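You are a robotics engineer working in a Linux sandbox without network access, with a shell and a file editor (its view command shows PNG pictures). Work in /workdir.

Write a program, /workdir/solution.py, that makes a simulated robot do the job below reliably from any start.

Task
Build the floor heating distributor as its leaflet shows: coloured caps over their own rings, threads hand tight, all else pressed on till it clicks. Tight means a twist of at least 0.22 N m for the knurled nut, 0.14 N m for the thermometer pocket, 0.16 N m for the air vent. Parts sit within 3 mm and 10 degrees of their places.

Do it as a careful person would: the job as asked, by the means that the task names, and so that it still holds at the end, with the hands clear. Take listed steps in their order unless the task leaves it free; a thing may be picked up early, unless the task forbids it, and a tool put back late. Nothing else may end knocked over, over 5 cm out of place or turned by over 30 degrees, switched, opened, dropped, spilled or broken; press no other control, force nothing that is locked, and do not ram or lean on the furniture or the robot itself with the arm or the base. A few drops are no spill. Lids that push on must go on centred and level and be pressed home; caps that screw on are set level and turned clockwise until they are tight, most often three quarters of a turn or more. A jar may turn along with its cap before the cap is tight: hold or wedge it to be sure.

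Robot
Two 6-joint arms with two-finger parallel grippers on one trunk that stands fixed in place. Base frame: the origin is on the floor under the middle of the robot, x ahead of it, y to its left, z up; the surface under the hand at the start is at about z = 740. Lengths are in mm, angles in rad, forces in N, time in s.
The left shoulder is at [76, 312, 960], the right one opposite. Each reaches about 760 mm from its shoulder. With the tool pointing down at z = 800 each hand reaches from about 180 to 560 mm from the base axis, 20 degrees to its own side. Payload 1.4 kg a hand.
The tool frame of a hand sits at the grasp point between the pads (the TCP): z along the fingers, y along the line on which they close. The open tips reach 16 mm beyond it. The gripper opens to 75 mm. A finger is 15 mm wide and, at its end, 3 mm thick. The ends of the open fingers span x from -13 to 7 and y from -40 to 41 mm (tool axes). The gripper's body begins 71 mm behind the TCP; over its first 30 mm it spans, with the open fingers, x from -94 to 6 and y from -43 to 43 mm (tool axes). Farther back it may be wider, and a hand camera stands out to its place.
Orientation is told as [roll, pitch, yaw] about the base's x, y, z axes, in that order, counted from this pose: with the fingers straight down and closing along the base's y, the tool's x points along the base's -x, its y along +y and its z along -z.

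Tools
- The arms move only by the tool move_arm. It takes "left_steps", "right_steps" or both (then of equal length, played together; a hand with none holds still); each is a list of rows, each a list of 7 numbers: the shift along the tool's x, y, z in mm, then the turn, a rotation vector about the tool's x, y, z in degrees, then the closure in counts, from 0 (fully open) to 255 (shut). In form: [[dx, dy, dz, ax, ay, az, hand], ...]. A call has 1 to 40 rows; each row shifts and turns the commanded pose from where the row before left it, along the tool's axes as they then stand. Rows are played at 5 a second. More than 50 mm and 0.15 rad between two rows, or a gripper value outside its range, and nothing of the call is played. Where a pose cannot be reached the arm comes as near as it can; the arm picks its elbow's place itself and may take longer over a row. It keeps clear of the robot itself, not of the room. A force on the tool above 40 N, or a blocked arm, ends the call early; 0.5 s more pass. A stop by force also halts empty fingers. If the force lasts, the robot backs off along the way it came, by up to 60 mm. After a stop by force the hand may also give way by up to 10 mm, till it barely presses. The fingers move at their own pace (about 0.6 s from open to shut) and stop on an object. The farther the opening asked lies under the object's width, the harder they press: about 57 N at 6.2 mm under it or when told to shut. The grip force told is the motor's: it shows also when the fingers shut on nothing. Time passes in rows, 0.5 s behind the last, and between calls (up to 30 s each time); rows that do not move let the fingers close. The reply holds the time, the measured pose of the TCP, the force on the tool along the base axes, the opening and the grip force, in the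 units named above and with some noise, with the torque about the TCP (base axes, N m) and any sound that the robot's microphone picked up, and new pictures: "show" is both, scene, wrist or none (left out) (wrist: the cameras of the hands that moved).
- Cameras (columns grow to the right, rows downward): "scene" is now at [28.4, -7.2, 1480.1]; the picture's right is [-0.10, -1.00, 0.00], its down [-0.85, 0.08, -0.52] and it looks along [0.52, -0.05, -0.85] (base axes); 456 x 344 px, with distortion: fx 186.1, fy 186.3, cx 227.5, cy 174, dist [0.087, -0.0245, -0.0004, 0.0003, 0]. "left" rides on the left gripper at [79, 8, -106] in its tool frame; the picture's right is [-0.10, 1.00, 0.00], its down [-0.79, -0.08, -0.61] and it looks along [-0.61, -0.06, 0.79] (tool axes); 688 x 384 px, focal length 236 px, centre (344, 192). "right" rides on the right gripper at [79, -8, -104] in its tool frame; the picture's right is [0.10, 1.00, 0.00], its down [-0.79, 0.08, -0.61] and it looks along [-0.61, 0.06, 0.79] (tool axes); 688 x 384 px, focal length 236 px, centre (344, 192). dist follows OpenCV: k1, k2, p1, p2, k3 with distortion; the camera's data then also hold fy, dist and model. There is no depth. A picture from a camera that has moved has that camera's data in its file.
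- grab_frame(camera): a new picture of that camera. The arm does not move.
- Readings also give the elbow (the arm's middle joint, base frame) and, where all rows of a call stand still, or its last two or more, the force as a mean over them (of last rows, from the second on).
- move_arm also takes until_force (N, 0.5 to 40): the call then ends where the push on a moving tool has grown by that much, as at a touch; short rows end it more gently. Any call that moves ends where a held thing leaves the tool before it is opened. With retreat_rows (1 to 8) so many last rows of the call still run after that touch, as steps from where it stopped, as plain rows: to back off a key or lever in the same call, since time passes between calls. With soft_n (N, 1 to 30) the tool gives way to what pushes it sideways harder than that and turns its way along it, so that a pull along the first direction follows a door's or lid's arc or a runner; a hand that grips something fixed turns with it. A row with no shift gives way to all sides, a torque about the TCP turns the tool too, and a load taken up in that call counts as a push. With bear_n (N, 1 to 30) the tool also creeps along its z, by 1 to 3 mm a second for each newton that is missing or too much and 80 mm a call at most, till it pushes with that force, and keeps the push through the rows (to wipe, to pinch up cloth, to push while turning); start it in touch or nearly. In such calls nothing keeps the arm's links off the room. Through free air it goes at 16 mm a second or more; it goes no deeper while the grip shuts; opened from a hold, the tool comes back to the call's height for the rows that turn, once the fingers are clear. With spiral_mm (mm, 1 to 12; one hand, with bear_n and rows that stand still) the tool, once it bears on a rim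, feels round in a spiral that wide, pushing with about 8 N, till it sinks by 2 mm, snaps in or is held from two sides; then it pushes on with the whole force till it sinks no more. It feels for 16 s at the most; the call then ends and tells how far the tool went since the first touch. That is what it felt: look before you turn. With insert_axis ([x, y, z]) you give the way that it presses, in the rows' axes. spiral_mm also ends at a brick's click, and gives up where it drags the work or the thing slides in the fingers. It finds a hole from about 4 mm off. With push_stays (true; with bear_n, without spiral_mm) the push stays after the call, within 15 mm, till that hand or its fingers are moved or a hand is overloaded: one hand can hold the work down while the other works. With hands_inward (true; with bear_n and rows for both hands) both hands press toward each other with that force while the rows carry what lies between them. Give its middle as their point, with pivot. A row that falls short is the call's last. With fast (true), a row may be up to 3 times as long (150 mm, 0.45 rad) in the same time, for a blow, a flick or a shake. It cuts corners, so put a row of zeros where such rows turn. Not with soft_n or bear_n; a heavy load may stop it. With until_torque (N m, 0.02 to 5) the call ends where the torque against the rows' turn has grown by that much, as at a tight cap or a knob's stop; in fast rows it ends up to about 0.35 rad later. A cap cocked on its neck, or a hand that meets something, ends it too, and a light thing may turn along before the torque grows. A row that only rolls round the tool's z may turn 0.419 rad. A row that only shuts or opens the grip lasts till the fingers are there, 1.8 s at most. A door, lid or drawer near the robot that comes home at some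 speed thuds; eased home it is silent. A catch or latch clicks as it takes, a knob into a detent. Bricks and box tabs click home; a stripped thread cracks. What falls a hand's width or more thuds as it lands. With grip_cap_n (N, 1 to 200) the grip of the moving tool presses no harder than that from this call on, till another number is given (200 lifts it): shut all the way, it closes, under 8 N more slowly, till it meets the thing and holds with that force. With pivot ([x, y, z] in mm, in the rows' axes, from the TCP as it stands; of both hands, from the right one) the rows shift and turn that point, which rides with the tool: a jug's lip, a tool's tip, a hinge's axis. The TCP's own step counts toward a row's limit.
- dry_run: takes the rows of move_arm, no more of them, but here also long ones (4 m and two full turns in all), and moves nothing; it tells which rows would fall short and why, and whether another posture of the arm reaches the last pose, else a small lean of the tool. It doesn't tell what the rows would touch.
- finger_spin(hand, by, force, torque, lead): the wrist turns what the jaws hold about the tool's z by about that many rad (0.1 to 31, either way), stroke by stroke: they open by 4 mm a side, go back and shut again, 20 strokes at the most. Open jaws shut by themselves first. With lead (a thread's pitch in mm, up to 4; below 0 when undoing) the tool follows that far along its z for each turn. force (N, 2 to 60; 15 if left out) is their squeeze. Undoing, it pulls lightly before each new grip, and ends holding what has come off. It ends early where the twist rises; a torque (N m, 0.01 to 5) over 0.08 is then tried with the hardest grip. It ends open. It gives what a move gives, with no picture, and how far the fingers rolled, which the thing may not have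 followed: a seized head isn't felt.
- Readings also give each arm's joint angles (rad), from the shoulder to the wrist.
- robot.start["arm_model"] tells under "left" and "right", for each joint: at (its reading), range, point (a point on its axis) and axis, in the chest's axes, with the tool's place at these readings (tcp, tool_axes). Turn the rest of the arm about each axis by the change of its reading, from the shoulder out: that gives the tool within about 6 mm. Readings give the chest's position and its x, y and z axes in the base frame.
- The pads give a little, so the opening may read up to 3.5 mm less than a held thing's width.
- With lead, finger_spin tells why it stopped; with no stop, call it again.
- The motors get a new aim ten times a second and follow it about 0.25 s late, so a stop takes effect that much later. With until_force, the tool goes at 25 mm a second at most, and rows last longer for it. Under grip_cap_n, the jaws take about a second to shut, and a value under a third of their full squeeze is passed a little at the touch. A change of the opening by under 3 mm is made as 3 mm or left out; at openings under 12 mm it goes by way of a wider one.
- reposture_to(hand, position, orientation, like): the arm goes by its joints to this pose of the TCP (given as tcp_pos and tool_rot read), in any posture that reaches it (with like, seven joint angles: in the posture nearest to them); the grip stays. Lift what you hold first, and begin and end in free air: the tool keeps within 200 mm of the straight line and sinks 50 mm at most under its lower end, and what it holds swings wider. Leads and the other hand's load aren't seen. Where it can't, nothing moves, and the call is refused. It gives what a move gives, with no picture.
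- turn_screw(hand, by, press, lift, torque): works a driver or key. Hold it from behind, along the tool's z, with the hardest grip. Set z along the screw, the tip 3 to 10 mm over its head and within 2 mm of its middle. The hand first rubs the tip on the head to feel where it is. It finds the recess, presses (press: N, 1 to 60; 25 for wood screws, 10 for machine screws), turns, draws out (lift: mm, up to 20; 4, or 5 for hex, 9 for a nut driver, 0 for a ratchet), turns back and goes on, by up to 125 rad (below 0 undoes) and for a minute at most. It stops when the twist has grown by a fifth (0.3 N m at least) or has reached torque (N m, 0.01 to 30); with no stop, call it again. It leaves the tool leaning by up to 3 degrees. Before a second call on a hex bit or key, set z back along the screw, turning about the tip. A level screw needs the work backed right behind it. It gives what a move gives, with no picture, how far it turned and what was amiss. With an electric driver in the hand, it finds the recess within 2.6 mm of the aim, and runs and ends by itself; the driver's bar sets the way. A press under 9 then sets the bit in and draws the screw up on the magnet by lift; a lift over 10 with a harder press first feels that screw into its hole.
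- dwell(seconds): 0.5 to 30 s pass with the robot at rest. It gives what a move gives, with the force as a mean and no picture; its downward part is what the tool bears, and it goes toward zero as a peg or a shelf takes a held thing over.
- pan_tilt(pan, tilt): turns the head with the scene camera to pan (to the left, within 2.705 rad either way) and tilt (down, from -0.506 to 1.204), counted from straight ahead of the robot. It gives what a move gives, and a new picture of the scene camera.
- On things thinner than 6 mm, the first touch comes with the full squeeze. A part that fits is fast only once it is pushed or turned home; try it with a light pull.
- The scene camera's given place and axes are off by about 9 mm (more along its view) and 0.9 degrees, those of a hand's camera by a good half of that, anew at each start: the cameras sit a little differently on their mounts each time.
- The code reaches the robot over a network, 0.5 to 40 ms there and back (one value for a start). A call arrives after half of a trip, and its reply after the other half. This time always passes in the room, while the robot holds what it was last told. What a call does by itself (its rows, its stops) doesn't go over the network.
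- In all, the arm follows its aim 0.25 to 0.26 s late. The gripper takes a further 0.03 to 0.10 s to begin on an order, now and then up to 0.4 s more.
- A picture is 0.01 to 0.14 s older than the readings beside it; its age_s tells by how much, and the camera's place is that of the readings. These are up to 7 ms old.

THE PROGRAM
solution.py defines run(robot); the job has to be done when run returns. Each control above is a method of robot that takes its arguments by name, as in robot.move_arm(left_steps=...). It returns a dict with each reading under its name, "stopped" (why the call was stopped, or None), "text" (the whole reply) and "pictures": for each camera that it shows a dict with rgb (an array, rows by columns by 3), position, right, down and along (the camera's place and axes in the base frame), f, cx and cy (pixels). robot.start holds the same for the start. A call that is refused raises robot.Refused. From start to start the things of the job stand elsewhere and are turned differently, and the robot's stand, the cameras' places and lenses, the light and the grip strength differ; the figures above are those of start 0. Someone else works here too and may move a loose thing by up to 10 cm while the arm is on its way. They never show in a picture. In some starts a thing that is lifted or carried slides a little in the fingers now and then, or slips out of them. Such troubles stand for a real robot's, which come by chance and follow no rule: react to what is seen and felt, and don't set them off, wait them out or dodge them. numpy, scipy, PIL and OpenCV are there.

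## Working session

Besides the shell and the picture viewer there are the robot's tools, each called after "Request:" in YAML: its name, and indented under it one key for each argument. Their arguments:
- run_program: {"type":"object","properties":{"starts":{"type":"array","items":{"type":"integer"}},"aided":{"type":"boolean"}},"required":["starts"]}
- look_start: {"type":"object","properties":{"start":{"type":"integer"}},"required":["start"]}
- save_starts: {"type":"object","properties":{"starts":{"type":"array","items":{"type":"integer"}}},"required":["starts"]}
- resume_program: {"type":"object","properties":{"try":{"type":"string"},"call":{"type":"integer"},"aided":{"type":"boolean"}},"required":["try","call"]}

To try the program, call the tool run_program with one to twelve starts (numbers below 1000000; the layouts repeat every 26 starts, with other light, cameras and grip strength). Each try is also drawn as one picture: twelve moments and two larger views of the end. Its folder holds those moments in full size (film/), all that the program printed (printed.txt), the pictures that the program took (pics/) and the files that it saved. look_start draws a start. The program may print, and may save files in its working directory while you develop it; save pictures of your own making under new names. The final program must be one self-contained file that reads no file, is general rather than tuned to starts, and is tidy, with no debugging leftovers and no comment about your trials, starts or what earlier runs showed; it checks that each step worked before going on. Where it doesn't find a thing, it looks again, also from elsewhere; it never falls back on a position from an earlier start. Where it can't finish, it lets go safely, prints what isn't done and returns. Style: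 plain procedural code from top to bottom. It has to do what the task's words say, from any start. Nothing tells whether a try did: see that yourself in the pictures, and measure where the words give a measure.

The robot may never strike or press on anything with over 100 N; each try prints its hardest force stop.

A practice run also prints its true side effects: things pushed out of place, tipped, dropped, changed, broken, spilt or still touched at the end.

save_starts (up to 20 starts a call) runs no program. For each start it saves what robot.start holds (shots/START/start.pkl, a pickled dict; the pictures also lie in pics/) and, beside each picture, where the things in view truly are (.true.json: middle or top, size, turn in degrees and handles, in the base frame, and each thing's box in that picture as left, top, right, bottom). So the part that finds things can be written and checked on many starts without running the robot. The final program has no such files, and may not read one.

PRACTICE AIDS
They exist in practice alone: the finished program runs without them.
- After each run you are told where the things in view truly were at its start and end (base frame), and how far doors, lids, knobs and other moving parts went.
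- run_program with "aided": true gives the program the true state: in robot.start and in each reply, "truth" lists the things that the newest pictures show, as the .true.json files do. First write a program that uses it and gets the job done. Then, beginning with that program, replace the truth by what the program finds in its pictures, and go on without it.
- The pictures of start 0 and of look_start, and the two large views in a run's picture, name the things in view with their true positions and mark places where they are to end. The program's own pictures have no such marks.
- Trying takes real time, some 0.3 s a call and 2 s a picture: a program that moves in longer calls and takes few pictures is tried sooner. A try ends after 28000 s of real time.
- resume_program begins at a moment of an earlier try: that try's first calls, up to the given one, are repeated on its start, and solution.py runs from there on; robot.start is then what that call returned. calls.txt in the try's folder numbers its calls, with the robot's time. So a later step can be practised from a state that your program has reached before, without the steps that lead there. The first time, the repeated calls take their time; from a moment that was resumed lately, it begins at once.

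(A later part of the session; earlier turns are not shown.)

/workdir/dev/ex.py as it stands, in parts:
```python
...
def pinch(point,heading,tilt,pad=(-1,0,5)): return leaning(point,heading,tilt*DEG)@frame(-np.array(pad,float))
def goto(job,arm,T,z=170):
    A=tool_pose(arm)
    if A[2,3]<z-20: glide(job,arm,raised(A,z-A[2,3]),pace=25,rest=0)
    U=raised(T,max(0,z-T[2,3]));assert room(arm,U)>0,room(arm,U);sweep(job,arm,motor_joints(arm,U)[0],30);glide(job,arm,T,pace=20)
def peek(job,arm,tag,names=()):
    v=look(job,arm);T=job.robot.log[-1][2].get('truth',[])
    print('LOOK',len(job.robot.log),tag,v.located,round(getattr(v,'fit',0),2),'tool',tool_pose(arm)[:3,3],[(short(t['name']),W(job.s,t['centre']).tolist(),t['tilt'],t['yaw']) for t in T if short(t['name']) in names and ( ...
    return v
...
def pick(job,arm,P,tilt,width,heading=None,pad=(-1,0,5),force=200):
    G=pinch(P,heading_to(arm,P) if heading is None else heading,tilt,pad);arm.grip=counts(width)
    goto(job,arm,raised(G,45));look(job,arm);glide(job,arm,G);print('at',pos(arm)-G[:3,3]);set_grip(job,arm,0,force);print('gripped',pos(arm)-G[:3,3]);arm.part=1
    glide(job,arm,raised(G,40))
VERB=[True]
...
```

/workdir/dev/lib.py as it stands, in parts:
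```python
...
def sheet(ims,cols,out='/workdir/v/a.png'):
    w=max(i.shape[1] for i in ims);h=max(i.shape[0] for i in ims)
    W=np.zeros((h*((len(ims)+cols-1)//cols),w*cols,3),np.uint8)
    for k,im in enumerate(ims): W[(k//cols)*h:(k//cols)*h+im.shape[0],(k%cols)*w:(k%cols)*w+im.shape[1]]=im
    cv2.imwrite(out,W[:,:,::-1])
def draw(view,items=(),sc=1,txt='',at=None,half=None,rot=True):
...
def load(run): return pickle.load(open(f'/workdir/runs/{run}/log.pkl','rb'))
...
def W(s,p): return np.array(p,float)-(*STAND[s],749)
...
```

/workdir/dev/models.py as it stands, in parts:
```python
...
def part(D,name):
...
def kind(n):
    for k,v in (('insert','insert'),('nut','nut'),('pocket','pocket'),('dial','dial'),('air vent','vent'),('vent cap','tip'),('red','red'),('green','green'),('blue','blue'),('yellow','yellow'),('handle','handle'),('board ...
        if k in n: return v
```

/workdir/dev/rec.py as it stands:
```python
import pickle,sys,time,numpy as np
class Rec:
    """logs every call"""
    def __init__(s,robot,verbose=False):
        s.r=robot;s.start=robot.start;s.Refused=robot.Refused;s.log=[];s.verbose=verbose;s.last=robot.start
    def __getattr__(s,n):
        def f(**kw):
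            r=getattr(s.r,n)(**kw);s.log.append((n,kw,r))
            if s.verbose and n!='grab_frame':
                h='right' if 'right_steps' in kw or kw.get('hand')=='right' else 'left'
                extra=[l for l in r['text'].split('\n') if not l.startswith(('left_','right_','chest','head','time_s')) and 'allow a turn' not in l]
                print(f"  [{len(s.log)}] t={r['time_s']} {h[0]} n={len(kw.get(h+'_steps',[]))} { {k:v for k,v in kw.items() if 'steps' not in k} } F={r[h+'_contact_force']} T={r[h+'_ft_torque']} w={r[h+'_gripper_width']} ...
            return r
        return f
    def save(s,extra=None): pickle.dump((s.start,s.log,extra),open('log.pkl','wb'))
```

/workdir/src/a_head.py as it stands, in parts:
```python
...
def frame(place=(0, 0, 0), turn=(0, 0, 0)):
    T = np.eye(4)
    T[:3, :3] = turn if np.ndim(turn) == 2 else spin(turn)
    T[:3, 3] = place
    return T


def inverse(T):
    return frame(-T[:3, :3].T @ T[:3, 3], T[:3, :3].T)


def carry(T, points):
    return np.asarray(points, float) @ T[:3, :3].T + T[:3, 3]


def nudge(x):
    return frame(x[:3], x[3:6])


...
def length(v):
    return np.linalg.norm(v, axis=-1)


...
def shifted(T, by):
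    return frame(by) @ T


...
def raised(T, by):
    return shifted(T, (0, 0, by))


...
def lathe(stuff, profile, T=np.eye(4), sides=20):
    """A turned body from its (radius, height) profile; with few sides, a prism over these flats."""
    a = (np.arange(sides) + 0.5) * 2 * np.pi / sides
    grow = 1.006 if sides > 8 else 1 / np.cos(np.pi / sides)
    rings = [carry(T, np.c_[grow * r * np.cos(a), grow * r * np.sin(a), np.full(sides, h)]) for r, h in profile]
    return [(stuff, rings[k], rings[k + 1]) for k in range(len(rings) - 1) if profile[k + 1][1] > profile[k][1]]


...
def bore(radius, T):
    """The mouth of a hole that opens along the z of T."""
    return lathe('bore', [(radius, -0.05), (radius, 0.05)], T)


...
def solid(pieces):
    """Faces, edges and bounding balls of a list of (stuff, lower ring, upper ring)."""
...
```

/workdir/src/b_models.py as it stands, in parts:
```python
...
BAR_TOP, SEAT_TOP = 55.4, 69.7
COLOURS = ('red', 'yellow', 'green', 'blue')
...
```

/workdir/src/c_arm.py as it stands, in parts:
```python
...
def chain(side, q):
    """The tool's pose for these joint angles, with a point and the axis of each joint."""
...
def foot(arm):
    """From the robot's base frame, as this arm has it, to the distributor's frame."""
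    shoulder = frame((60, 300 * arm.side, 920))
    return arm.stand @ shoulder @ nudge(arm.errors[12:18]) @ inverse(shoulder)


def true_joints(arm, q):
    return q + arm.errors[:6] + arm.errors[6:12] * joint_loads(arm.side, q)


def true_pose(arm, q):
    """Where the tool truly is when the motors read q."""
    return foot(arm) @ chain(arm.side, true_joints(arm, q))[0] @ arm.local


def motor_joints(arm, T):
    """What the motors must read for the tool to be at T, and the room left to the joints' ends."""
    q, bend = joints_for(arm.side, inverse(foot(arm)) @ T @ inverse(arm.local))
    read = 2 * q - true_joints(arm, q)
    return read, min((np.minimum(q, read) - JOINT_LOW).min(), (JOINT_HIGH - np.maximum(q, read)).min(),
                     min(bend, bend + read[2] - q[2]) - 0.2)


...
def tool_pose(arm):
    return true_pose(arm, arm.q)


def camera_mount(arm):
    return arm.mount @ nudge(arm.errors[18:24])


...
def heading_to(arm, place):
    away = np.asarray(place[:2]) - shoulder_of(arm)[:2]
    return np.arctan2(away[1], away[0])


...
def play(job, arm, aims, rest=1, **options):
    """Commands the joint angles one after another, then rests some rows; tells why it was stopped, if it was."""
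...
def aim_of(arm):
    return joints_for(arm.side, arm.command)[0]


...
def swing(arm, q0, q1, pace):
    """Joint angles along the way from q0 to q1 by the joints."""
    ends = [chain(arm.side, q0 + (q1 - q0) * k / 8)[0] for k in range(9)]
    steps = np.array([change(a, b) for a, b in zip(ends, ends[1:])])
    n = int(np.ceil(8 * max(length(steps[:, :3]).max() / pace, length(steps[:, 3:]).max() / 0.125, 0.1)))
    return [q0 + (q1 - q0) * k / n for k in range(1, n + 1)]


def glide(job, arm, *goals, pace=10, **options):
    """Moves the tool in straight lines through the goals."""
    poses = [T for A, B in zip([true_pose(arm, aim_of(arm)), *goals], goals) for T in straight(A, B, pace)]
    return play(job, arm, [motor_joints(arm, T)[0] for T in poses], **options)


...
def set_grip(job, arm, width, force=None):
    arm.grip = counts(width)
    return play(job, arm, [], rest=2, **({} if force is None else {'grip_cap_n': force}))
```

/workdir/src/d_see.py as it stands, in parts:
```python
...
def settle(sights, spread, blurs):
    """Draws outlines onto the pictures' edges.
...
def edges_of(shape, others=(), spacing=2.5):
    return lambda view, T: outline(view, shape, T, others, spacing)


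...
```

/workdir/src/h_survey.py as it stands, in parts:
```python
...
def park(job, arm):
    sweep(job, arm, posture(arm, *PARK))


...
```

Request:
run_program:
  starts: [1]
  aided: true

```text
start 1: the program ran to its end; ended at 101 s after 65 calls; force stops 2, the hardest at 40 N; side effects: wj bar is still touched; picture: runs/011_start1/film.png
truly, at the start (base frame, mm): valve insert middle [455.0, 412.0, 770.0], turned 47.0 degrees; valve insert middle [446.0, 189.0, 770.0], turned 15.0 degrees; valve insert middle [516.0, 296.0, 779.0], turned 49.0 degrees; valve insert middle [510.0, 246.0, 779.0], turned 179.0 degrees; knurled nut middle [577.0, -318.0, 758.0], turned -162.0 degrees; knurled nut middle [518.0, -328.0, 758.0], turned -119.0 degrees; knurled nut middle [306.0, -339.0, 749.0], turned -37.0 degrees; knurled nut middle [486.0, -436.0, 756.0], turned -71.0 degrees; red valve cap middle [426.0, 89.0, 751.0], turned -86.0 degrees; yellow valve cap middle [673.0, 369.0, 760.0], turned 77.0 degrees; green valve cap middle [390.0, -102.0, 751.0], turned 126.0 degrees; blue valve cap middle [450.0, -21.0, 751.0], turned -154.0 degrees; thermometer pocket middle [606.0, 370.0, 762.0], turned -173.0 degrees; dial thermometer middle [416.0, 316.0, 762.0], turned -180.0 degrees; air vent middle [575.0, -260.0, 785.0], turned -90.0 degrees; vent cap middle [542.0, -160.0, 757.0], turned 85.0 degrees
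truly, at the end (base frame, mm): valve insert middle [455.0, 412.0, 770.0], turned 47.0 degrees; valve insert middle [446.0, 189.0, 770.0], turned 15.0 degrees; valve insert middle [514.0, 298.0, 779.0], turned 48.0 degrees; valve insert middle [508.0, 248.0, 779.0], turned 178.0 degrees; knurled nut middle [573.0, -317.0, 758.0], turned -162.0 degrees; knurled nut middle [514.0, -326.0, 758.0], turned -119.0 degrees; knurled nut middle [306.0, -339.0, 749.0], turned -37.0 degrees; knurled nut middle [483.0, -435.0, 756.0], turned -68.0 degrees; red valve cap middle [426.0, 89.0, 751.0], turned -86.0 degrees; yellow valve cap middle [671.0, 370.0, 760.0], turned 76.0 degrees; green valve cap middle [390.0, -102.0, 751.0], turned 126.0 degrees; blue valve cap middle [450.0, -21.0, 751.0], turned -154.0 degrees; thermometer pocket middle [604.0, 372.0, 762.0], turned -173.0 degrees; air vent middle [571.0, -259.0, 785.0], turned -90.0 degrees; vent cap middle [539.0, -158.0, 757.0], turned 85.0 degrees; butterfly handle middle [425.0, -295.0, 749.0], turned 1.0 degrees
```

```bash
cd /workdir; cut -c1-200 $(ls -d runs/* | tail -1)/out.txt | sed 's/  */ /g'
```

```text
start t=0.0 lag [0. 0. 0. 0. 0. 0.] d [0. 0. 0.] tau [-0.23 0.11 0.05 -0.05 0.12 -0.01] F [ 0.3 0.7 -0.4] 
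goto t=6.8 lag [ 0.09 -0.08 0.43 -0.77 -0.19 -0.26] d [-0.13 1.63 -0.01] tau [-0.15 -0.46 -0.62 -0.45 0.05 0.04] F [ 2. -1. 0.4] 
wait t=7.8 lag [ 0.09 -0.09 0.4 -0.73 -0.19 -0.26] d [-0.13 1.63 -0.21] tau [-0.65 -0.7 -0.64 -0.37 0.15 -0.04] F [1.6 0.2 0.9] 
wait t=9.4 lag [ 0.08 -0.06 0.33 -0.68 -0.19 -0.27] d [-0.23 1.63 -0.31] tau [-0.83 0.2 -0.14 -0.23 0.22 -0.07] F [ 2.1 0.2 -0.6] 
wait t=12.9 lag [ 0.08 -0.07 0.31 -0.66 -0.19 -0.27] d [-0.23 1.63 -0.41] tau [-0.28 0.26 0.13 0.04 0.07 0.02] F [ 0.4 0.2 -0.4] 
lat1 t=13.8 lag [ 0.04 -0.21 0.74 -0.84 -0.23 -0.29] d [0.26 0.87 0.6 ] tau [-0.08 0.74 0.9 0.64 0.04 0.02] F [-2.4 1.5 -0.7] 
lat2 t=14.9 lag [ 0.07 -0.39 0.77 -0.69 0.07 -0.06] d [ 0.35 0.5 -0.8 ] tau [-0.25 -0.48 -1.8 -1.65 0.11 0.03] F [ 8.7 -4.8 -0.7] 
lat4 t=15.8 lag [-0.02 -0.44 0.72 -0.69 -0.03 -0.19] d [-0.38 -0.13 -1.78] tau [-0.01 0.66 0.41 0.16 0.03 0. ] F [ 0.1 -0.1 -1. ] 
lat3 t=16.7 lag [ 0.02 -0.45 0.71 -0.68 -0.01 -0.13] d [-0.16 0.24 -1.89] tau [-0.23 -0.34 -0.73 -0.62 0.09 0.01] F [ 3.1 -1.5 0. ] 
lat2 t=17.7 lag [ 0.04 -0.41 0.58 -0.58 0. -0.12] d [-0.15 0.5 -2.2 ] tau [-0.58 -0.48 -0.85 -0.68 0.21 0. ] F [ 3.5 -1.2 0.2] 
lat0 t=18.6 lag [ 0.08 -0.34 0.56 -0.53 0.21 0.06] d [ 0.07 0.43 -1.31] tau [-0.05 0.3 0.22 0.12 0. -0.03] F [-0.1 0.2 -0.4] 
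wait t=21.1 lag [ 0.08 -0.35 0.61 -0.56 0.21 0.05] d [ 0.07 0.33 -1.21] tau [-0.02 -0.27 -0.09 0.02 0.01 0.02] F [-0.5 0.3 0.5] 
rad1 t=22.1 lag [ 0.09 -0.27 0.73 -0.37 0.26 0.08] d [ 1.11 -0.26 1.19] tau [ 0.01 0.62 1.07 0.86 -0.01 -0.01] F [-3.9 2.3 -0.3] 
rad2 t=23.1 lag [ 0.05 -0.43 0.94 -0.53 0.17 0.05] d [ 0.94 -0.44 0.39] tau [ 0.39 0.84 1.96 1.71 -0.11 0.03] F [-8.7 4.5 0.1] 
rad4 t=24.0 lag [ 0.03 -0.28 0.9 -0.52 0.15 0.05] d [ 0.91 -0.62 1.78] tau [ 0.74 0.2 0.85 0.83 -0.19 -0.01] F [-4.9 1.7 0.4] 
rad3 t=25.0 lag [ 0.02 -0.47 0.92 -0.87 0.17 0.01] d [-0.32 -0.13 -1.21] tau [ 0.48 0.22 -0.51 -0.64 -0.1 0.01] F [ 3.5 -2.9 -1. ] 
rad2 t=25.9 lag [ 0.03 -0.75 1.25 -0.92 0.17 0.02] d [ 0.24 -0.34 -2.11] tau [-0.34 -0.26 -0.88 -0.81 0.08 -0. ] F [ 4.5 -2.1 -0.3] 
rad0 t=26.9 lag [ 0.04 -0.66 1.06 -0.94 0.19 0.02] d [-0.13 0.03 -2.51] tau [ 0.06 0.16 -0.56 -0.64 -0.02 -0.03] F [ 3.8 -2.3 -0.9] 
wait t=29.4 lag [ 0.04 -0.66 1.06 -0.94 0.19 0.02] d [-0.13 0.03 -2.51] tau [ 0.05 0.49 -0.33 -0.54 0.02 0.04] F [ 3.6 -2.3 -1.4] 
up1 t=30.3 lag [ 0.1 -0.69 1.14 -0.87 0.23 0.06] d [ 0.56 0.33 -2.11] tau [ 0.03 0.47 0.15 -0.04 -0.02 -0. ] F [ 0.8 -0.5 -0.9] 
up2 t=31.2 lag [ 0.1 -0.73 1.28 -0.8 0.23 0.07] d [ 1.16 0.03 -1.31] tau [ 0.02 -0.2 0.06 0.15 -0.01 0.02] F [-1.1 0.6 0.5] 
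up4 t=32.2 lag [ 0.1 -0.69 1.13 -0.57 0.22 0.08] d [ 1.34 -0.08 -1.31] tau [-0.07 -0.12 -0.21 -0.19 0.06 0.03] F [ 0.7 -0.4 0. ] 
up3 t=33.1 lag [ 0.11 -0.67 1.35 -0.81 0.23 0.08] d [ 1.45 -0.08 -0.21] tau [-0.24 -0.19 -0.08 -0.02 0.05 -0.02] F [-0.1 0.5 0.3] 
up2 t=34.0 lag [ 0.06 -0.44 0.88 -0.74 0.25 0.04] d [ 0.16 -0.07 -0.81] tau [ 0.23 -0.1 -0.63 -0.61 -0.03 0. ] F [ 3. -2.2 -0.4] 
up0 t=35.0 lag [ 0.07 -0.34 0.65 -0.79 0.21 0.04] d [-0.43 0.53 -1.41] tau [-0.01 -0.14 -0.8 -0.77 -0. -0.01] F [ 4.1 -2.4 -0.5] 
wait t=37.5 lag [ 0.07 -0.34 0.67 -0.81 0.21 0.04] d [-0.43 0.53 -1.31] tau [ 0.21 0.11 -0.58 -0.64 -0.03 0.04] F [ 3.5 -2.5 -0.8] 
grip t=42.2 lag [ 0.1 0.07 0.12 0.05 0.2 -0.11] d [ 0.96 -0.01 1.82] tau [-0.26 -1.46 -1.33 -0.75 0.06 0.01] F [ 2.4 -1. 1.7] 
J2 0.75 t=44.1 lag [ 0.06 0.58 0.11 0.29 0.15 -0.07] d [ 2.53 -1.25 8.23] tau [-0.58 -4.05 -1.56 -0.05 0.13 0.07] F [-4.7 3.7 7.7] 
J2 1.5 t=46.1 lag [ 0.12 0.68 1.43 -1.01 0.08 -0.13] d [ 4.61 -1.45 15.01] tau [ 0.27 -7.14 -2.37 0.22 -0.05 0.07] F [-11.9 6.5 13.9] 
J2 0.0 t=48.2 lag [ 0.05 -0.18 0.69 -0.38 -0.04 -0.22] d [ 1.36 -0.21 1.72] tau [ 0.19 -1.53 -1.22 -0.59 -0.06 0.06] F [ 1.4 -1.2 2.1] 
J3 1.25 t=50.1 lag [-0.08 0.7 -0.75 2.4 -0.17 -0.3 ] d [ 4.79 -3.67 9.49] tau [-0.8 -2.9 -2.2 -1.07 0.1 0.06] F [ 2.7 -0.2 4. ] 
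J3 2.5 t=52.1 lag [-0.07 0.99 -0.7 3.83 -0.12 -0.29] d [ 9.49 -6.54 17.15] tau [-0.7 -4.39 -3. -1.36 0.08 0.04] F [1.6 0.3 6.4] 
J3 0.0 t=54.2 lag [-0.07 0.32 -0.53 0.85 -0.19 -0.32] d [ 0.76 -1.01 2.32] tau [-0.79 1.44 1.25 0.63 0.09 0.01] F [-1.4 2.3 -1.9] 
J4 2.5 t=56.1 lag [ 0.08 0.03 0.06 2.66 0.02 -0.29] d [ 7.93 -3.91 8.26] tau [-0.49 -0.22 -0.1 -0.06 0.19 0.04] F [-0.1 0.7 0.3] 
J4 5 t=58.1 lag [ 0.01 -0.08 0.43 4.59 -0.21 -0.32] d [14.55 -8.16 14.74] tau [ 0.29 -0.15 -0.47 -0.48 -0.09 0.1 ] F [ 1.4 -1.4 -0.5] 
J4 0 t=60.2 lag [ 0.09 -0.1 0.39 -0.05 -0.18 -0.36] d [1.76 0.49 1.52] tau [-0.39 -1.84 -1.34 -0.63 0.15 0.12] F [ 1.2 -0.3 2.6] 
J1 0.5 t=62.0 lag [ 0.3 -0.14 0.42 -0.05 -0.28 -0.43] d [3.2 2.7 1.32] tau [-1.56 -0.43 0.56 0.63 0.25 0.1 ] F [-3.5 4.8 1.7] 
J1 1 t=63.7 lag [ 0.51 0.08 -0.07 0.49 -0.92 -0.58] d [5.58 6.27 1.82] tau [-2.72 -1.51 -1.49 -0.84 0.41 0.03] F [5.3 1.7 1.7] 
J1 0 t=65.7 lag [-0.08 0.28 -0.52 0.85 -0.98 -0.57] d [1.76 0.69 1.92] tau [ 0.15 -0.09 -0.23 -0.22 0.14 0.1 ] F [ 0.4 -0.9 -0.2] 
J5 2.0 t=67.4 lag [-0.05 0.01 0.19 0.18 0.72 -0.6 ] d [-0.4 -3.4 1.9] tau [ 0.48 0.45 0.17 0.02 -0.21 0.14] F [ 0.3 -1. -0.8] 
J5 4 t=69.1 lag [-0.06 -0. 0.25 0.04 2.28 -0.68] d [-2.82 -7.47 1.77] tau [ 0.32 1.09 1.16 0.73 -0.43 0.14] F [-2.6 1.4 -1. ] 
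J5 0 t=71.1 lag [-0.1 0.14 -0.13 0.48 -1.08 -0.69] d [1.86 0.49 2.12] tau [ 0.01 -0.22 -0.86 -0.75 0.15 0.16] F [ 3.6 -2.6 -0.7] 
J6 3.0 t=72.8 lag [-0.06 0. 0.2 0.16 -0.99 1.84] d [2.96 2.41 1.79] tau [-0.11 0.63 0.93 0.64 0.19 -0.28] F [-2.9 2. -0.3] 
J6 6 t=74.6 lag [-0.01 -0.07 0.29 0.13 -1.18 3.49] d [4.19 4.46 1.36] tau [ 0.14 -1.49 -1.04 -0.53 0.25 -0.54] F [ 0.3 -0.2 2. ] 
J6 0 t=76.3 lag [-0.06 -0.27 0.81 -0.43 -1.09 -1.87] d [1.86 0.09 1.62] tau [ 0.21 -0.09 0.61 0.59 0.1 0.28] F [-4.1 1.5 1. ] 
J1 -0.5 t=78.0 lag [-0.19 -0.4 1.12 -0.71 -0.53 -1.55] d [ 0.46 -2.44 1.52] tau [ 1.52 -0.52 0.34 0.5 0.09 0.23] F [-5.2 -0.5 1.7] 
J1 -1 t=79.8 lag [-0.46 -0.28 0.82 -0.4 0.04 -1.23] d [-1.89 -6.39 1.62] tau [ 2.85 0.26 0.7 0.56 -0.29 0.21] F [-5.5 -2.4 0.3] 
J1 0 t=81.7 lag [ 0.01 -0.16 0.57 -0.1 -0.14 -1.26] d [ 1.26 -1.31 2.02] tau [-0.62 -1.14 -1.39 -0.9 0.1 0.17] F [ 4.2 -1.6 0.9] 
J5 -2.0 t=83.5 lag [ 0.05 -0.17 0.56 -0.07 -1.78 -1.17] d [4.15 3.2 1.81] tau [-0.45 -0.78 -0.97 -0.63 0.33 0.17] F [ 2.8 -1.5 0.6] 
J5 -4 t=85.2 lag [ 0.05 -0.35 0.9 -0.32 -3.47 -1.08] d [7.09 7.22 1.18] tau [-0.28 -0.08 0.56 0.53 0.51 0.08] F [-3.6 1.8 0.9] 
J5 0 t=87.1 lag [ 0.1 -0.24 0.79 -0.37 0.18 -0.91] d [ 1.36 -0.91 1.92] tau [-0.11 0.15 0.8 0.7 0.02 0.18] F [-3.9 2.3 0.7] 
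J6 -3.0 t=88.8 lag [ 0.04 -0.03 0.28 0.16 0.09 -3.13] d [ 0.29 -2.69 2.15] tau [ 0.1 0.72 0.69 0.4 -0.13 0.54] F [-1.6 0.3 -0.8] 
J6 -6 t=90.6 lag [ 0.04 -0.12 0.44 0.04 0.36 -4.87] d [-0.83 -4.54 1.79] tau [-0.18 -1.8 -1.39 -0.74 -0.05 0.77] F [ 1. -1.1 2.3] 
J6 0 t=92.3 lag [-0.05 -0.45 1.32 -0.89 0.1 0.44] d [ 1.16 -1.31 1.72] tau [ 0.07 0.67 1.2 0.9 -0.1 0.01] F [-4.3 2.6 0. ] 
LOOK 60 pre True 0.35 tool [ -3.81 -28.86 71.65] []
lift15 t=94.3 lag [-0.01 -1.32 0.76 0.13 0. 0.37] d [ 0.63 -0.15 -9.22] tau [ 0.47 6.2 2.07 -0.28 -0.05 0.04] F [ 9.3 -6.5 -12.1] 
lift30 t=96.3 lag [ 0.02 -1.67 0.17 -0.27 -0.15 0.79] d [ -2.43 2.9 -18.52] tau [ 0.22 8.84 2.58 -0.88 0.07 -0.15] F [ 15.8 -9.8 -17.6] 
lift45 t=97.5 lag [0. 0. 0. 0. 0. 0.] d [0. 0. 0.] tau [ 0.31 4.5 0.85 -0.84 0.02 -0.07] F [10.7 -7. -9.4] stopped in row 4 (left hand): the force on the tool passed its limit at 40 N (the 
lift60 t=99.6 lag [0. 0. 0. 0. 0. 0.] d [0. 0. 0.] tau [ 1.68 4.44 2.04 0.17 -0. -0.19] F [ 2.3 -4.6 -8. ] stopped in row 9 (left hand): the force on the tool passed its limit at 40 N (the 
```

```bash
cd /workdir/src; cat >> b_models.py <<'E'


def new_kind(name, height, pieces):
    return Record(name=name, height=height, shape=solid(pieces))


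KINDS = {kind.name: kind for kind in [
    new_kind('insert', 60, lathe('brass', [(6.2, 0), (7.2, 1.5), (7.2, 25.5), (10.8, 25.5), (10.8, 28.5), (6.7, 28.5), (6.7, 46)])
             + lathe('steel', [(3.6, 46), (3.6, 60)])),
    new_kind('nut', 18, lathe('steel', [(17, 0), (17, 18)]) + bore(7.1, frame((0, 0, 18)))),
    *[new_kind(colour, 23, lathe(colour, [(18.1, 0), (18.1, 19.8), (15.2, 23)])) for colour in COLOURS],
    new_kind('pocket', 42, lathe('brass', [(5.5, 0), (5.5, 28)]) + lathe('brass', [(12, 28), (12, 42)], sides=6)
             + bore(3, frame((0, 0, 42)))),
    new_kind('dial', 44, lathe('steel', [(2.8, 0), (2.8, 30.6), (20.6, 30.6), (20.6, 44)])),
    new_kind('vent', 66, lathe('brass', [(5, 0), (5, 9.4), (7.3, 9.4), (15.8, 17.7), (15.8, 54), (3.4, 54), (3.4, 66)])),
    new_kind('tip', 16, lathe('black', [(8.3, 0), (8.3, 14), (6.8, 16)])),
]}
E
cat >> c_arm.py <<'E'


STIFFNESS = np.array([300, 300, 300, 10, 10, 10.0])  # N m per rad


def pushing(arm, T, point, force, torque=(0, 0, 0)):
    """The command at which the soft joints hold the tool at T while it pushes at the point with this force."""
    q = motor_joints(arm, T)[0]
    _, points, axes = chain(arm.side, true_joints(arm, q))
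    points, axes = carry(foot(arm), points), axes @ foot(arm)[:3, :3].T
    return q + (np.cross(axes, point - points) @ force / 1000 + axes @ torque) / STIFFNESS
E
cat >> ../dev/ex.py <<'E'
def pose_of(part): return part.pose
def in_hand(job,arm,v,spread=(1.5,.5,1.5,.02,.08,.02)):
    """refines arm.hold (part in tool frame)"""
    x,fit,pr=settle([(v,inverse(camera_mount(arm)),arm.hold,edges_of(arm.part.shape,spacing=1.5))],spread,(3,2,1.2,.8,.8));arm.hold=nudge(x)@arm.hold
    print('  inhand %.2f'%fit,x[:3],x[3:]/DEG);v.hold=arm.hold
def take(job,arm,kind,base,h,tilt,width,heading=None,pad=(-1,0,5),force=200):
    pick(job,arm,base+h*EZ,tilt,width,heading,pad,force);arm.part=KINDS[kind];G=pinch(base+h*EZ,heading_to(arm,base) if heading is None else heading,tilt,pad);arm.hold=inverse(G)@frame(base)
def held(arm): return tool_pose(arm)@arm.hold
def tool_for(arm,foot_at,heading):
    """tool pose with the held part upright at foot_at"""
    R=arm.hold[:3,:3].T;z=R@EZ;turn=heading-np.arctan2(z[1],z[0]);return frame(foot_at,turn*EZ)@inverse(arm.hold)
def servo(job,arm,target,heading,n=4,names=()):
    off=np.zeros(3)
    for k in range(n):
        glide(job,arm,shifted(tool_for(arm,target,heading),off));v=peek(job,arm,'servo',names);in_hand(job,arm,v);e=target-held(arm)[:3,3];print('  err',e)
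        if length(e[:2])<.6 and abs(e[2])<1.5: break
        off=off+true_pose(arm,aim_of(arm))[:3,3]-shifted(tool_for(arm,target,heading),off)[:3,3]+e
    return off
def sound(job): return [l for l in job.reply['text'].split('\n') if not l.startswith(('left','right','chest','head','time_s'))]
def press(job,arm,F,T=None,n=4,rest=2):
    T=tool_pose(arm) if T is None else T;P=carry(T,arm.hold[:3,3]);q=pushing(arm,T,P,-F*EZ);q0=aim_of(arm)
    play(job,arm,[q0+(q-q0)*k/n for k in range(1,n+1)] if length(q-q0)<.1*n else swing(arm,q0,q,12),rest=rest);H=held(arm)
    print(f'press {F} t={job.reply["time_s"]} foot',H[:3,3],'axis',H[:2,2]/DEG,'F',arm.force,'lag',(aim_of(arm)-arm.q)/DEG,job.reply['stopped'] or '',sound(job),flush=True)
E
cd ..; cat > solution.py <<'E'
import sys; sys.path.insert(0,'/workdir/dev')
from ex import *
VERB[0]=False
@wrap
def run(job,robot,L,R):
    park(job,R)
    take(job,L,'insert',W(1,(455,412,740)),40,55,45);in_hand(job,L,peek(job,L,'held',['insert']))
    S=np.array([0,-31,SEAT_TOP]);h=heading_to(L,S);rad=np.array([np.cos(h),np.sin(h),0])
    goto(job,L,tool_for(L,S+15*EZ,h));off=servo(job,L,S+3*EZ-.5*rad,h,5,['insert'])
    for z in (0,-4,-8,-14,-20,-26):
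        glide(job,L,shifted(tool_for(L,S+z*EZ,h),off),pace=2);print(z,held(L)[:3,3],L.force,sound(job))
        if held(L)[2,3]>S[2]+z+5: break
    peek(job,L,'in',['insert'])
    for F in (3,6,10,14,18,22,26,30):
        press(job,L,F,tool_for(L,np.r_[S[:2],held(L)[2,3]],h))
        if any('click' in s for s in sound(job)): break
    peek(job,L,'pressed',['insert']);press(job,L,0)
    set_grip(job,L,40);L.part=None;glide(job,L,raised(tool_pose(L),40));peek(job,L,'rel',['insert'])
    goto(job,L,pinch((-100,100,170),0,40));park(job,L)
    take(job,R,'nut',W(1,(518,-328,749)),11,46,60,pad=(1,0,8));in_hand(job,R,peek(job,R,'held',['nut']))
    h=heading_to(R,S);top=S+34.5*EZ
    goto(job,R,tool_for(R,top+15*EZ,h));off=servo(job,R,top-6*EZ,h,5,['nut'])
    for z in range(24,-20,-4):
        glide(job,R,shifted(tool_for(R,S+z*EZ,h),off),pace=2);print(z,held(R)[:3,3],R.force,sound(job))
        if held(R)[2,3]>S[2]+z+5: break
    peek(job,R,'on',['nut','insert'])
    for F in (3,6): press(job,R,F,tool_for(R,np.r_[S[:2],held(R)[2,3]],h))
    peek(job,R,'on',['nut','insert']);press(job,R,0)
    set_grip(job,R,46);R.part=None;peek(job,R,'rel',['nut','insert'])
E
```

```text
(no output)
```

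Request:
run_program:
  starts: [1]
  aided: true

```text
start 1: the program crashed; ended at 12 s after 9 calls; force stops 0; side effects: wj valve0 is still touched; picture: runs/012_start1/film.png
truly, at the start (base frame, mm): valve insert middle [455.0, 412.0, 770.0], turned 47.0 degrees; valve insert middle [446.0, 189.0, 770.0], turned 15.0 degrees; valve insert middle [516.0, 296.0, 779.0], turned 49.0 degrees; valve insert middle [510.0, 246.0, 779.0], turned 179.0 degrees; knurled nut middle [577.0, -318.0, 758.0], turned -162.0 degrees; knurled nut middle [518.0, -328.0, 758.0], turned -119.0 degrees; knurled nut middle [306.0, -339.0, 749.0], turned -37.0 degrees; knurled nut middle [486.0, -436.0, 756.0], turned -71.0 degrees; red valve cap middle [426.0, 89.0, 751.0], turned -86.0 degrees; yellow valve cap middle [673.0, 369.0, 760.0], turned 77.0 degrees; green valve cap middle [390.0, -102.0, 751.0], turned 126.0 degrees; blue valve cap middle [450.0, -21.0, 751.0], turned -154.0 degrees; thermometer pocket middle [606.0, 370.0, 762.0], turned -173.0 degrees; dial thermometer middle [416.0, 316.0, 762.0], turned -180.0 degrees; air vent middle [575.0, -260.0, 785.0], turned -90.0 degrees; vent cap middle [542.0, -160.0, 757.0], turned 85.0 degrees
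truly, at the end (base frame, mm): valve insert middle [452.0, 411.0, 903.0], turned 47.0 degrees; valve insert middle [446.0, 189.0, 770.0], turned 15.0 degrees; valve insert middle [516.0, 296.0, 779.0], turned 49.0 degrees; valve insert middle [510.0, 246.0, 779.0], turned 179.0 degrees; knurled nut middle [577.0, -318.0, 758.0], turned -162.0 degrees; knurled nut middle [518.0, -328.0, 758.0], turned -119.0 degrees; knurled nut middle [306.0, -339.0, 749.0], turned -37.0 degrees; knurled nut middle [486.0, -436.0, 756.0], turned -71.0 degrees; red valve cap middle [426.0, 89.0, 751.0], turned -86.0 degrees; yellow valve cap middle [673.0, 369.0, 760.0], turned 77.0 degrees; green valve cap middle [390.0, -102.0, 751.0], turned 126.0 degrees; blue valve cap middle [450.0, -21.0, 751.0], turned -154.0 degrees; thermometer pocket middle [606.0, 370.0, 762.0], turned -173.0 degrees; dial thermometer middle [416.0, 316.0, 762.0], turned -180.0 degrees; air vent middle [575.0, -260.0, 785.0], turned -90.0 degrees; vent cap middle [542.0, -160.0, 757.0], turned 85.0 degrees
Traceback (most recent call last):
  File "/workdir/dev/ex.py", line 21, in run
    try: f(job,robot,*job.arms)
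         ~^^^^^^^^^^^^^^^^^^^^^
  File "solution.py", line 9, in run
    goto(job,L,tool_for(L,S+15*EZ,h));off=servo(job,L,S+3*EZ-.5*rad,h,5,['insert'])
    ~~~~^^^^^^^^^^^^^^^^^^^^^^^^^^^^^
  File "/workdir/dev/ex.py", line 7, in goto
    U=raised(T,max(0,z-T[2,3]));assert room(arm,U)>0,room(arm,U);sweep(job,arm,motor_joints(arm,U)[0],30);glide(job,arm,T,pace=20)
                                       ^^^^^^^^^^^^^
AssertionError: -0.2111264741837583
```

```bash
cd /workdir; cut -c1-260 $(ls -d runs/* | tail -1)/out.txt | sed 's/  */ /g'
```

```text
at [-1.93 -0.05 -0.74]
gripped [-1.83 0.24 -0.45]
LOOK 8 held True 0.34 tool [-192.07 424.81 68.72] [('insert', [-186.0, 427.0, 58.0], 1, 47.0)]
 inhand 0.37 [-0.17 0.59 -0.55] [-0.18 -5.12 -0.37]
```

```bash
cd /workdir; sed -i 's/spread=(1.5,.5,1.5,.02,.08,.02)/spread=(1.5,.5,1.5,.01,.002,.01)/; s/def goto(job,arm,T,z=170)/def goto(job,arm,T,z=140)/' dev/ex.py
```

```text
(no output)
```

Request:
run_program:
  starts: [1]
  aided: true

```text
start 1: the program ran to its end; ended at 88 s after 74 calls; force stops 1, the hardest at 43 N; side effects: none; picture: runs/013_start1/film.png
truly, at the start (base frame, mm): valve insert middle [455.0, 412.0, 770.0], turned 47.0 degrees; valve insert middle [446.0, 189.0, 770.0], turned 15.0 degrees; valve insert middle [516.0, 296.0, 779.0], turned 49.0 degrees; valve insert middle [510.0, 246.0, 779.0], turned 179.0 degrees; knurled nut middle [577.0, -318.0, 758.0], turned -162.0 degrees; knurled nut middle [518.0, -328.0, 758.0], turned -119.0 degrees; knurled nut middle [306.0, -339.0, 749.0], turned -37.0 degrees; knurled nut middle [486.0, -436.0, 756.0], turned -71.0 degrees; red valve cap middle [426.0, 89.0, 751.0], turned -86.0 degrees; yellow valve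 cap middle [673.0, 369.0, 760.0], turned 77.0 degrees; green valve cap middle [390.0, -102.0, 751.0], turned 126.0 degrees; blue valve cap middle [450.0, -21.0, 751.0], turned -154.0 degrees; thermometer pocket middle [606.0, 370.0, 762.0], turned -173.0 degrees; dial thermometer middle [416.0, 316.0, 762.0], turned -180.0 degrees; air vent middle [575.0, -260.0, 785.0], turned -90.0 degrees; vent cap middle [542.0, -160.0, 757.0], turned 85.0 degrees
truly, at the end (base frame, mm): valve insert middle [640.0, -47.0, 825.0], turned -11.0 degrees; valve insert middle [446.0, 189.0, 770.0], turned 15.0 degrees; valve insert middle [516.0, 296.0, 779.0], turned 49.0 degrees; valve insert middle [510.0, 246.0, 779.0], turned 179.0 degrees; knurled nut middle [577.0, -318.0, 758.0], turned -162.0 degrees; knurled nut middle [513.0, -327.0, 758.0], turned -114.0 degrees; knurled nut middle [306.0, -339.0, 749.0], turned -37.0 degrees; red valve cap middle [426.0, 89.0, 751.0], turned -86.0 degrees; yellow valve cap middle [673.0, 369.0, 760.0], turned 77.0 degrees; green valve cap middle [390.0, -102.0, 751.0], turned 126.0 degrees; blue valve cap middle [450.0, -21.0, 751.0], turned -154.0 degrees; thermometer pocket middle [606.0, 370.0, 762.0], turned -173.0 degrees; dial thermometer middle [416.0, 316.0, 762.0], turned -180.0 degrees; air vent middle [575.0, -260.0, 785.0], turned -90.0 degrees; vent cap middle [542.0, -160.0, 757.0], turned 85.0 degrees; butterfly handle middle [425.0, -295.0, 749.0], turned 1.0 degrees
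```

```bash
cd /workdir; cut -c1-260 $(ls -d runs/* | tail -1)/out.txt | sed 's/  */ /g'
```

```text
at [-2.18 0.53 -0.44]
gripped [-0.79 0.82 1.04]
LOOK 8 held True 0.34 tool [-192.08 425.23 68.89] [('insert', [-185.0, 428.0, 56.0], 1, 37.0)]
 inhand 0.30 [-0.75 0.41 2.83] [-0.3 -0.05 0.26]
LOOK 13 servo True 0.4 tool [ -7.02 -28.49 114.49] [('insert', [1.0, -33.0, 99.0], 1, -9.0)]
 inhand 0.29 [ 3.77 -0.11 -0.99] [-0.07 0.03 -0.04]
 err [ 3.21 -0.53 3.85]
LOOK 15 servo True 0.42 tool [ -4.19 -29.38 117.31] [('insert', [3.0, -34.0, 103.0], 1, -9.0)]
 inhand 0.29 [ 4.54 0.23 -5.63] [-0.19 0.04 0.42]
 err [ 6.06 -3.68 1.43]
LOOK 17 servo True 0.44 tool [ 1.6 -32.67 119.26] [('insert', [9.0, -37.0, 104.0], 1, -9.0)]
 inhand 0.29 [-5.59 -0.24 7.11] [ 0.1 -0.07 -0.3 ]
 err [-7.13 4.95 -0.95]
LOOK 19 servo True 0.39 tool [ -7.4 -26.95 113.74] [('insert', [0.0, -32.0, 99.0], 2, -9.0)]
 inhand 0.29 [ 1.27 0.07 -1.53] [-0.03 0.04 -0.12]
 err [ 3.93 -2.1 4.77]
LOOK 21 servo True 0.44 tool [ -2.25 -30.2 122.38] [('insert', [5.0, -34.0, 106.0], 1, -9.0)]
 inhand 0.30 [-1.78 -0.04 2.52] [-0.04 -0.04 -0.18]
 err [-4.19 3.1 -3.89]
0 [ 0.01 -28.77 66.77] [ 4. -3.5 -1.7] []
-4 [ 0.39 -29.03 65.36] [-3. 0.8 0.3] []
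-8 [ 0.18 -28.74 60.78] [0.5 0.2 0.5] []
-14 [ 0.42 -29.33 54.97] [-1.1 0.5 0.6] []
-20 [ 0.33 -29.3 50.07] [-0.1 -0.9 0.8] []
-26 [ 0.36 -29.13 44.79] [-3.3 2.7 0.4] []
LOOK 28 in True 0.38 tool [ -7.16 -26.56 91.14] [('insert', [1.0, -31.0, 76.0], 1, -9.0)]
press 3 t=33.4 foot [ -2.56 -30.09 43.81] axis [ 0.97 -0.29] F [-4.7 3.3 2.3] lag [ 0.05 0.16 1.01 1.54 0.25 -0.14] []
press 6 t=35.1 foot [ -3.72 -30.6 41.63] axis [ 0.92 -0.27] F [-1. 0.6 9.6] lag [-0.04 0.76 0.63 5.08 0.27 -0.12] []
press 10 t=36.9 foot [ -4.87 -28.05 38.2 ] axis [ 1.61 -0.67] F [-3.1 0.4 15. ] lag [ 0.11 1.11 1.51 7.96 0.31 -0.11] []
press 14 t=38.6 foot [ -7.87 -28.1 33.6 ] axis [ 1.99 -0.93] F [-5.2 3.1 20.8] lag [-0.04 1.86 1.39 11.79 0.23 -0.15] []
press 18 t=40.3 foot [-11.09 -27.21 24.52] axis [ 2.29 -1.08] F [-0.3 0.4 23.4] lag [-0.12 2.58 0.43 16.61 0.17 -0.24] []
press 22 t=42.1 foot [-11.44 -25.07 20.09] axis [ 3.1 -1.51] F [-11.3 7. 35.4] lag [ 0.08 3.15 2.36 18.12 0.41 -0.12] []
press 26 t=43.0 foot [ -2.16 -31.02 39.66] axis [0.48 0.12] F [-15.4 8.6 16.5] lag [0. 0. 0. 0. 0. 0.] stopped in row 3 (left hand): the force on the tool passed its limit at 43 N (the readings are from after the stop); the commanded pose is now the measur
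press 30 t=46.4 foot [ -1.29 -32.22 40.23] axis [-0.24 0.61] F [-15.5 10.3 15.1] lag [0. 0. 0. 0. 0. 0.] stopped in row 15 (left hand): the arm was blocked; the commanded pose is now the measured one ['stops so far: 2, the hardest at 43 N', 'stopped in row
LOOK 37 pressed True 0.36 tool [ -6.67 -27.15 90.5 ] [('insert', [1.0, -31.0, 76.0], 2, -9.0)]
press 0 t=48.3 foot [ 0.7 -31.1 45.53] axis [-0.86 0.83] F [-13. 6.8 12.4] lag [ 0.02 -0.03 0.3 -0.38 0.01 0.07] ['stops so far: 2, the hardest at 43 N']
LOOK 41 rel True 0.32 tool [-21.2 -18.34 89.3 ] [('insert', [1.0, -31.0, 76.0], 0, -9.0)]
at [-1.96 -1.01 1.93]
gripped [-0.95 -0.53 2.3 ]
LOOK 52 held True 0.39 tool [-130.22 -312.61 54.25] [('nut', [-124.0, -313.0, 44.0], 0, -119.0)]
 inhand 0.59 [0.35 0.49 2.38] [-0.07 -0.06 0.01]
LOOK 57 servo True 0.44 tool [ -3.79 -32.8 121.67] []
 inhand 0.07 [ 3.12 -1.15 1.21] [-0.18 0.02 0.42]
 err [-1.49 0.02 -1.29]
LOOK 59 servo True 0.43 tool [ -2.35 -32.23 119.72] []
 inhand 0.10 [ 1.95 -0.01 0.41] [ 0.05 0.01 -0.03]
 err [-2.36 -0.21 2.29]
LOOK 61 servo True 0.43 tool [ -3.7 -32.66 120.4 ] []
 inhand 0.08 [-0.85 -0.5 -0.8 ] [-0.48 0.02 0.58]
 err [-0.94 0.51 0.48]
LOOK 63 servo True 0.43 tool [ -4.48 -32.62 120.96] []
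 inhand 0.08 [ 1.91 -0.31 0.05] [ 0.38 0.02 -0.35]
 err [0.5 1.57 1.31]
LOOK 65 servo True 0.43 tool [ -6.06 -31.44 122.14] []
 inhand 0.09 [-1.24 -0.85 -0.53] [-0.4 0.02 0.5 ]
 err [ 1.69 0.81 -1.1 ]
24 [ 0.96 -30.26 96.74] [-5.1 -2.3 0.6] ['stops so far: 2, the hardest at 43 N']
20 [ 2.49 -29.82 95.12] [-1.2 -0.9 2.5] ['stops so far: 2, the hardest at 43 N']
LOOK 68 on True 0.43 tool [ -2.17 -29.35 118.63] [('insert', [0.0, -31.0, 76.0], 0, -8.0)]
press 3 t=83.4 foot [ 1.1 -30.48 95.96] axis [-0.43 -0.22] F [-2.4 -0.9 1.4] lag [ 0. 0.47 -0.26 3.38 -0.09 0.02] ['stops so far: 2, the hardest at 43 N']
press 6 t=85.1 foot [ 0.64 -29.75 94.06] axis [-0.3 -0.33] F [4.3 1.8 6.6] lag [ 0.01 0.67 -0.18 6.11 0.16 0.15] ['stops so far: 2, the hardest at 43 N']
LOOK 71 on True 0.43 tool [ -2.97 -28.33 118.18] [('insert', [0.0, -31.0, 76.0], 2, -8.0)]
press 0 t=87.0 foot [ 3.19 -27.14 97.46] axis [-1.18 -0.82] F [ 1.7 0.6 -0.4] lag [-0.02 0.18 -0.31 0.96 0.19 0.09] ['stops so far: 2, the hardest at 43 N']
LOOK 74 rel True 0.43 tool [ -4.76 -27.88 115.98] [('insert', [0.0, -32.0, 76.0], 0, -11.0)]
```

```bash
cd /workdir/dev; python - <<'E'
from lib import *
start,log,arms=load('013_start1')
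seen=set()
for k,(n,kw,r) in enumerate(log,1):
    for l in r['text'].split('\n'):
        if not l.startswith(('left_','right_','chest','head','time_s','stops so')) and 'allow a turn' not in l and l[:30] not in seen: print(k,l[:400]);seen.add(l[:30])
print([(k,r['right_gripper_width']) for k,(n,kw,r) in enumerate(log,1) if 47<k<58 and n!='grab_frame'], log[30][2].keys())
P=lambda k:list(log[k-1][2]['pictures'].values())[0]['rgb']
sheet([draw(P(k),[],3,str(k),(344,170),(85,80)) for k in (8,13,28,41,52,74)],3)
E
```

```text
4 taken
35 stopped in row 3 (left hand): the force on the tool passed its limit at 43 N (the readings are from after the stop); the commanded pose is now the measured one
36 stopped in row 15 (left hand): the arm was blocked; the commanded pose is now the measured one
53 heard: thud
53 stopped in row 4 (right hand): the held thing left the tool; the commanded pose is now the measured one
[(49, 59.9), (50, 32.4), (51, 32.4), (53, 0.0), (54, 0.0), (55, 0.0), (56, 0.0)] dict_keys(['stopped', 'text', 'time_s', 'left_tcp_pos', 'left_tool_rot', 'left_contact_force', 'left_mean force', 'left_ft_torque', 'left_gripper_width', 'left_gripper_force', 'left_joint angles', 'left_elbow', 'right_tcp_pos', 'right_tool_rot', 'right_contact_force', 'right_mean force', 'right_ft_torque', 'right_gripper_width', 'right_gripper_force', 'right_joint angles', 'right_elbow', "left joints allow a turn about the tool's z of", 'chest position', 'chest axes', 'head pan, tilt', 'truth', 'pictures'])
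```

View /workdir/v/a.png

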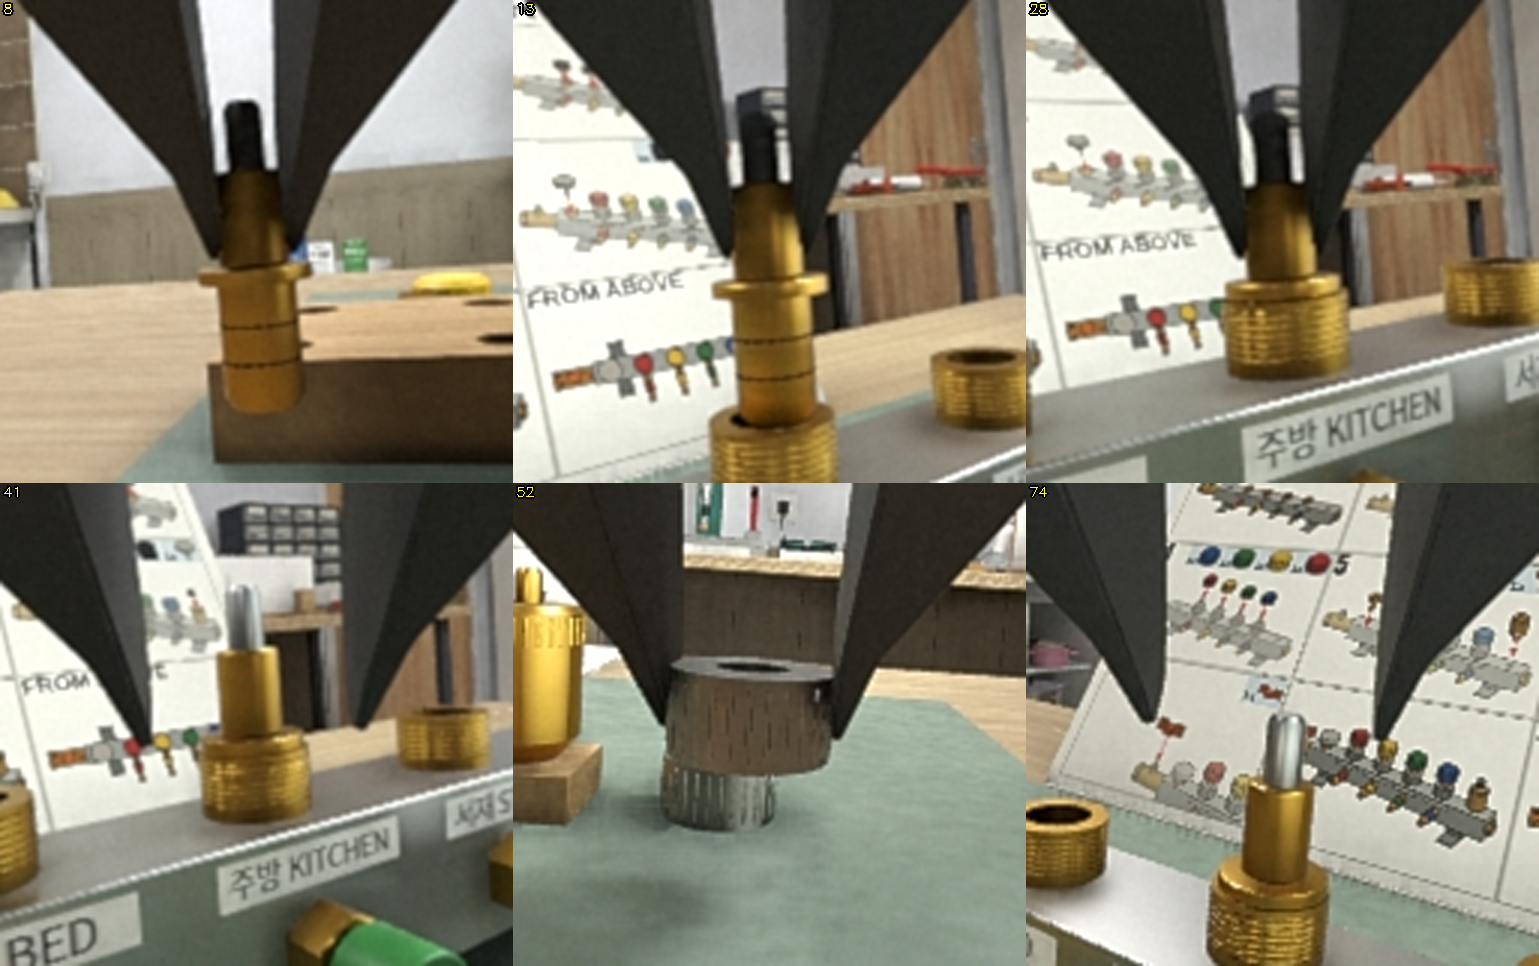

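```bash
cd /workdir/dev; python - <<'E'
from lib import *
start,log,arms=load('013_start1')
P=lambda k:list(log[k-1][2]['pictures'].values())[0]['rgb']
start,log2,arms=load('009_start9')
G=[r for n,kw,r in log2 if n=='grab_frame']
ims=[draw(P(13),[],2.2,'',(520,170),(167,130)),draw(P(57),[],2.2,'',(260,200),(167,130))]
ims+=[draw(G[k]['pictures']['left']['rgb'],[],2.2,'',c,(167,130)) for k,c in ((9,(350,190)),(8,(450,170)))]
sheet(ims,2)
E
```

```text
(no output)
```

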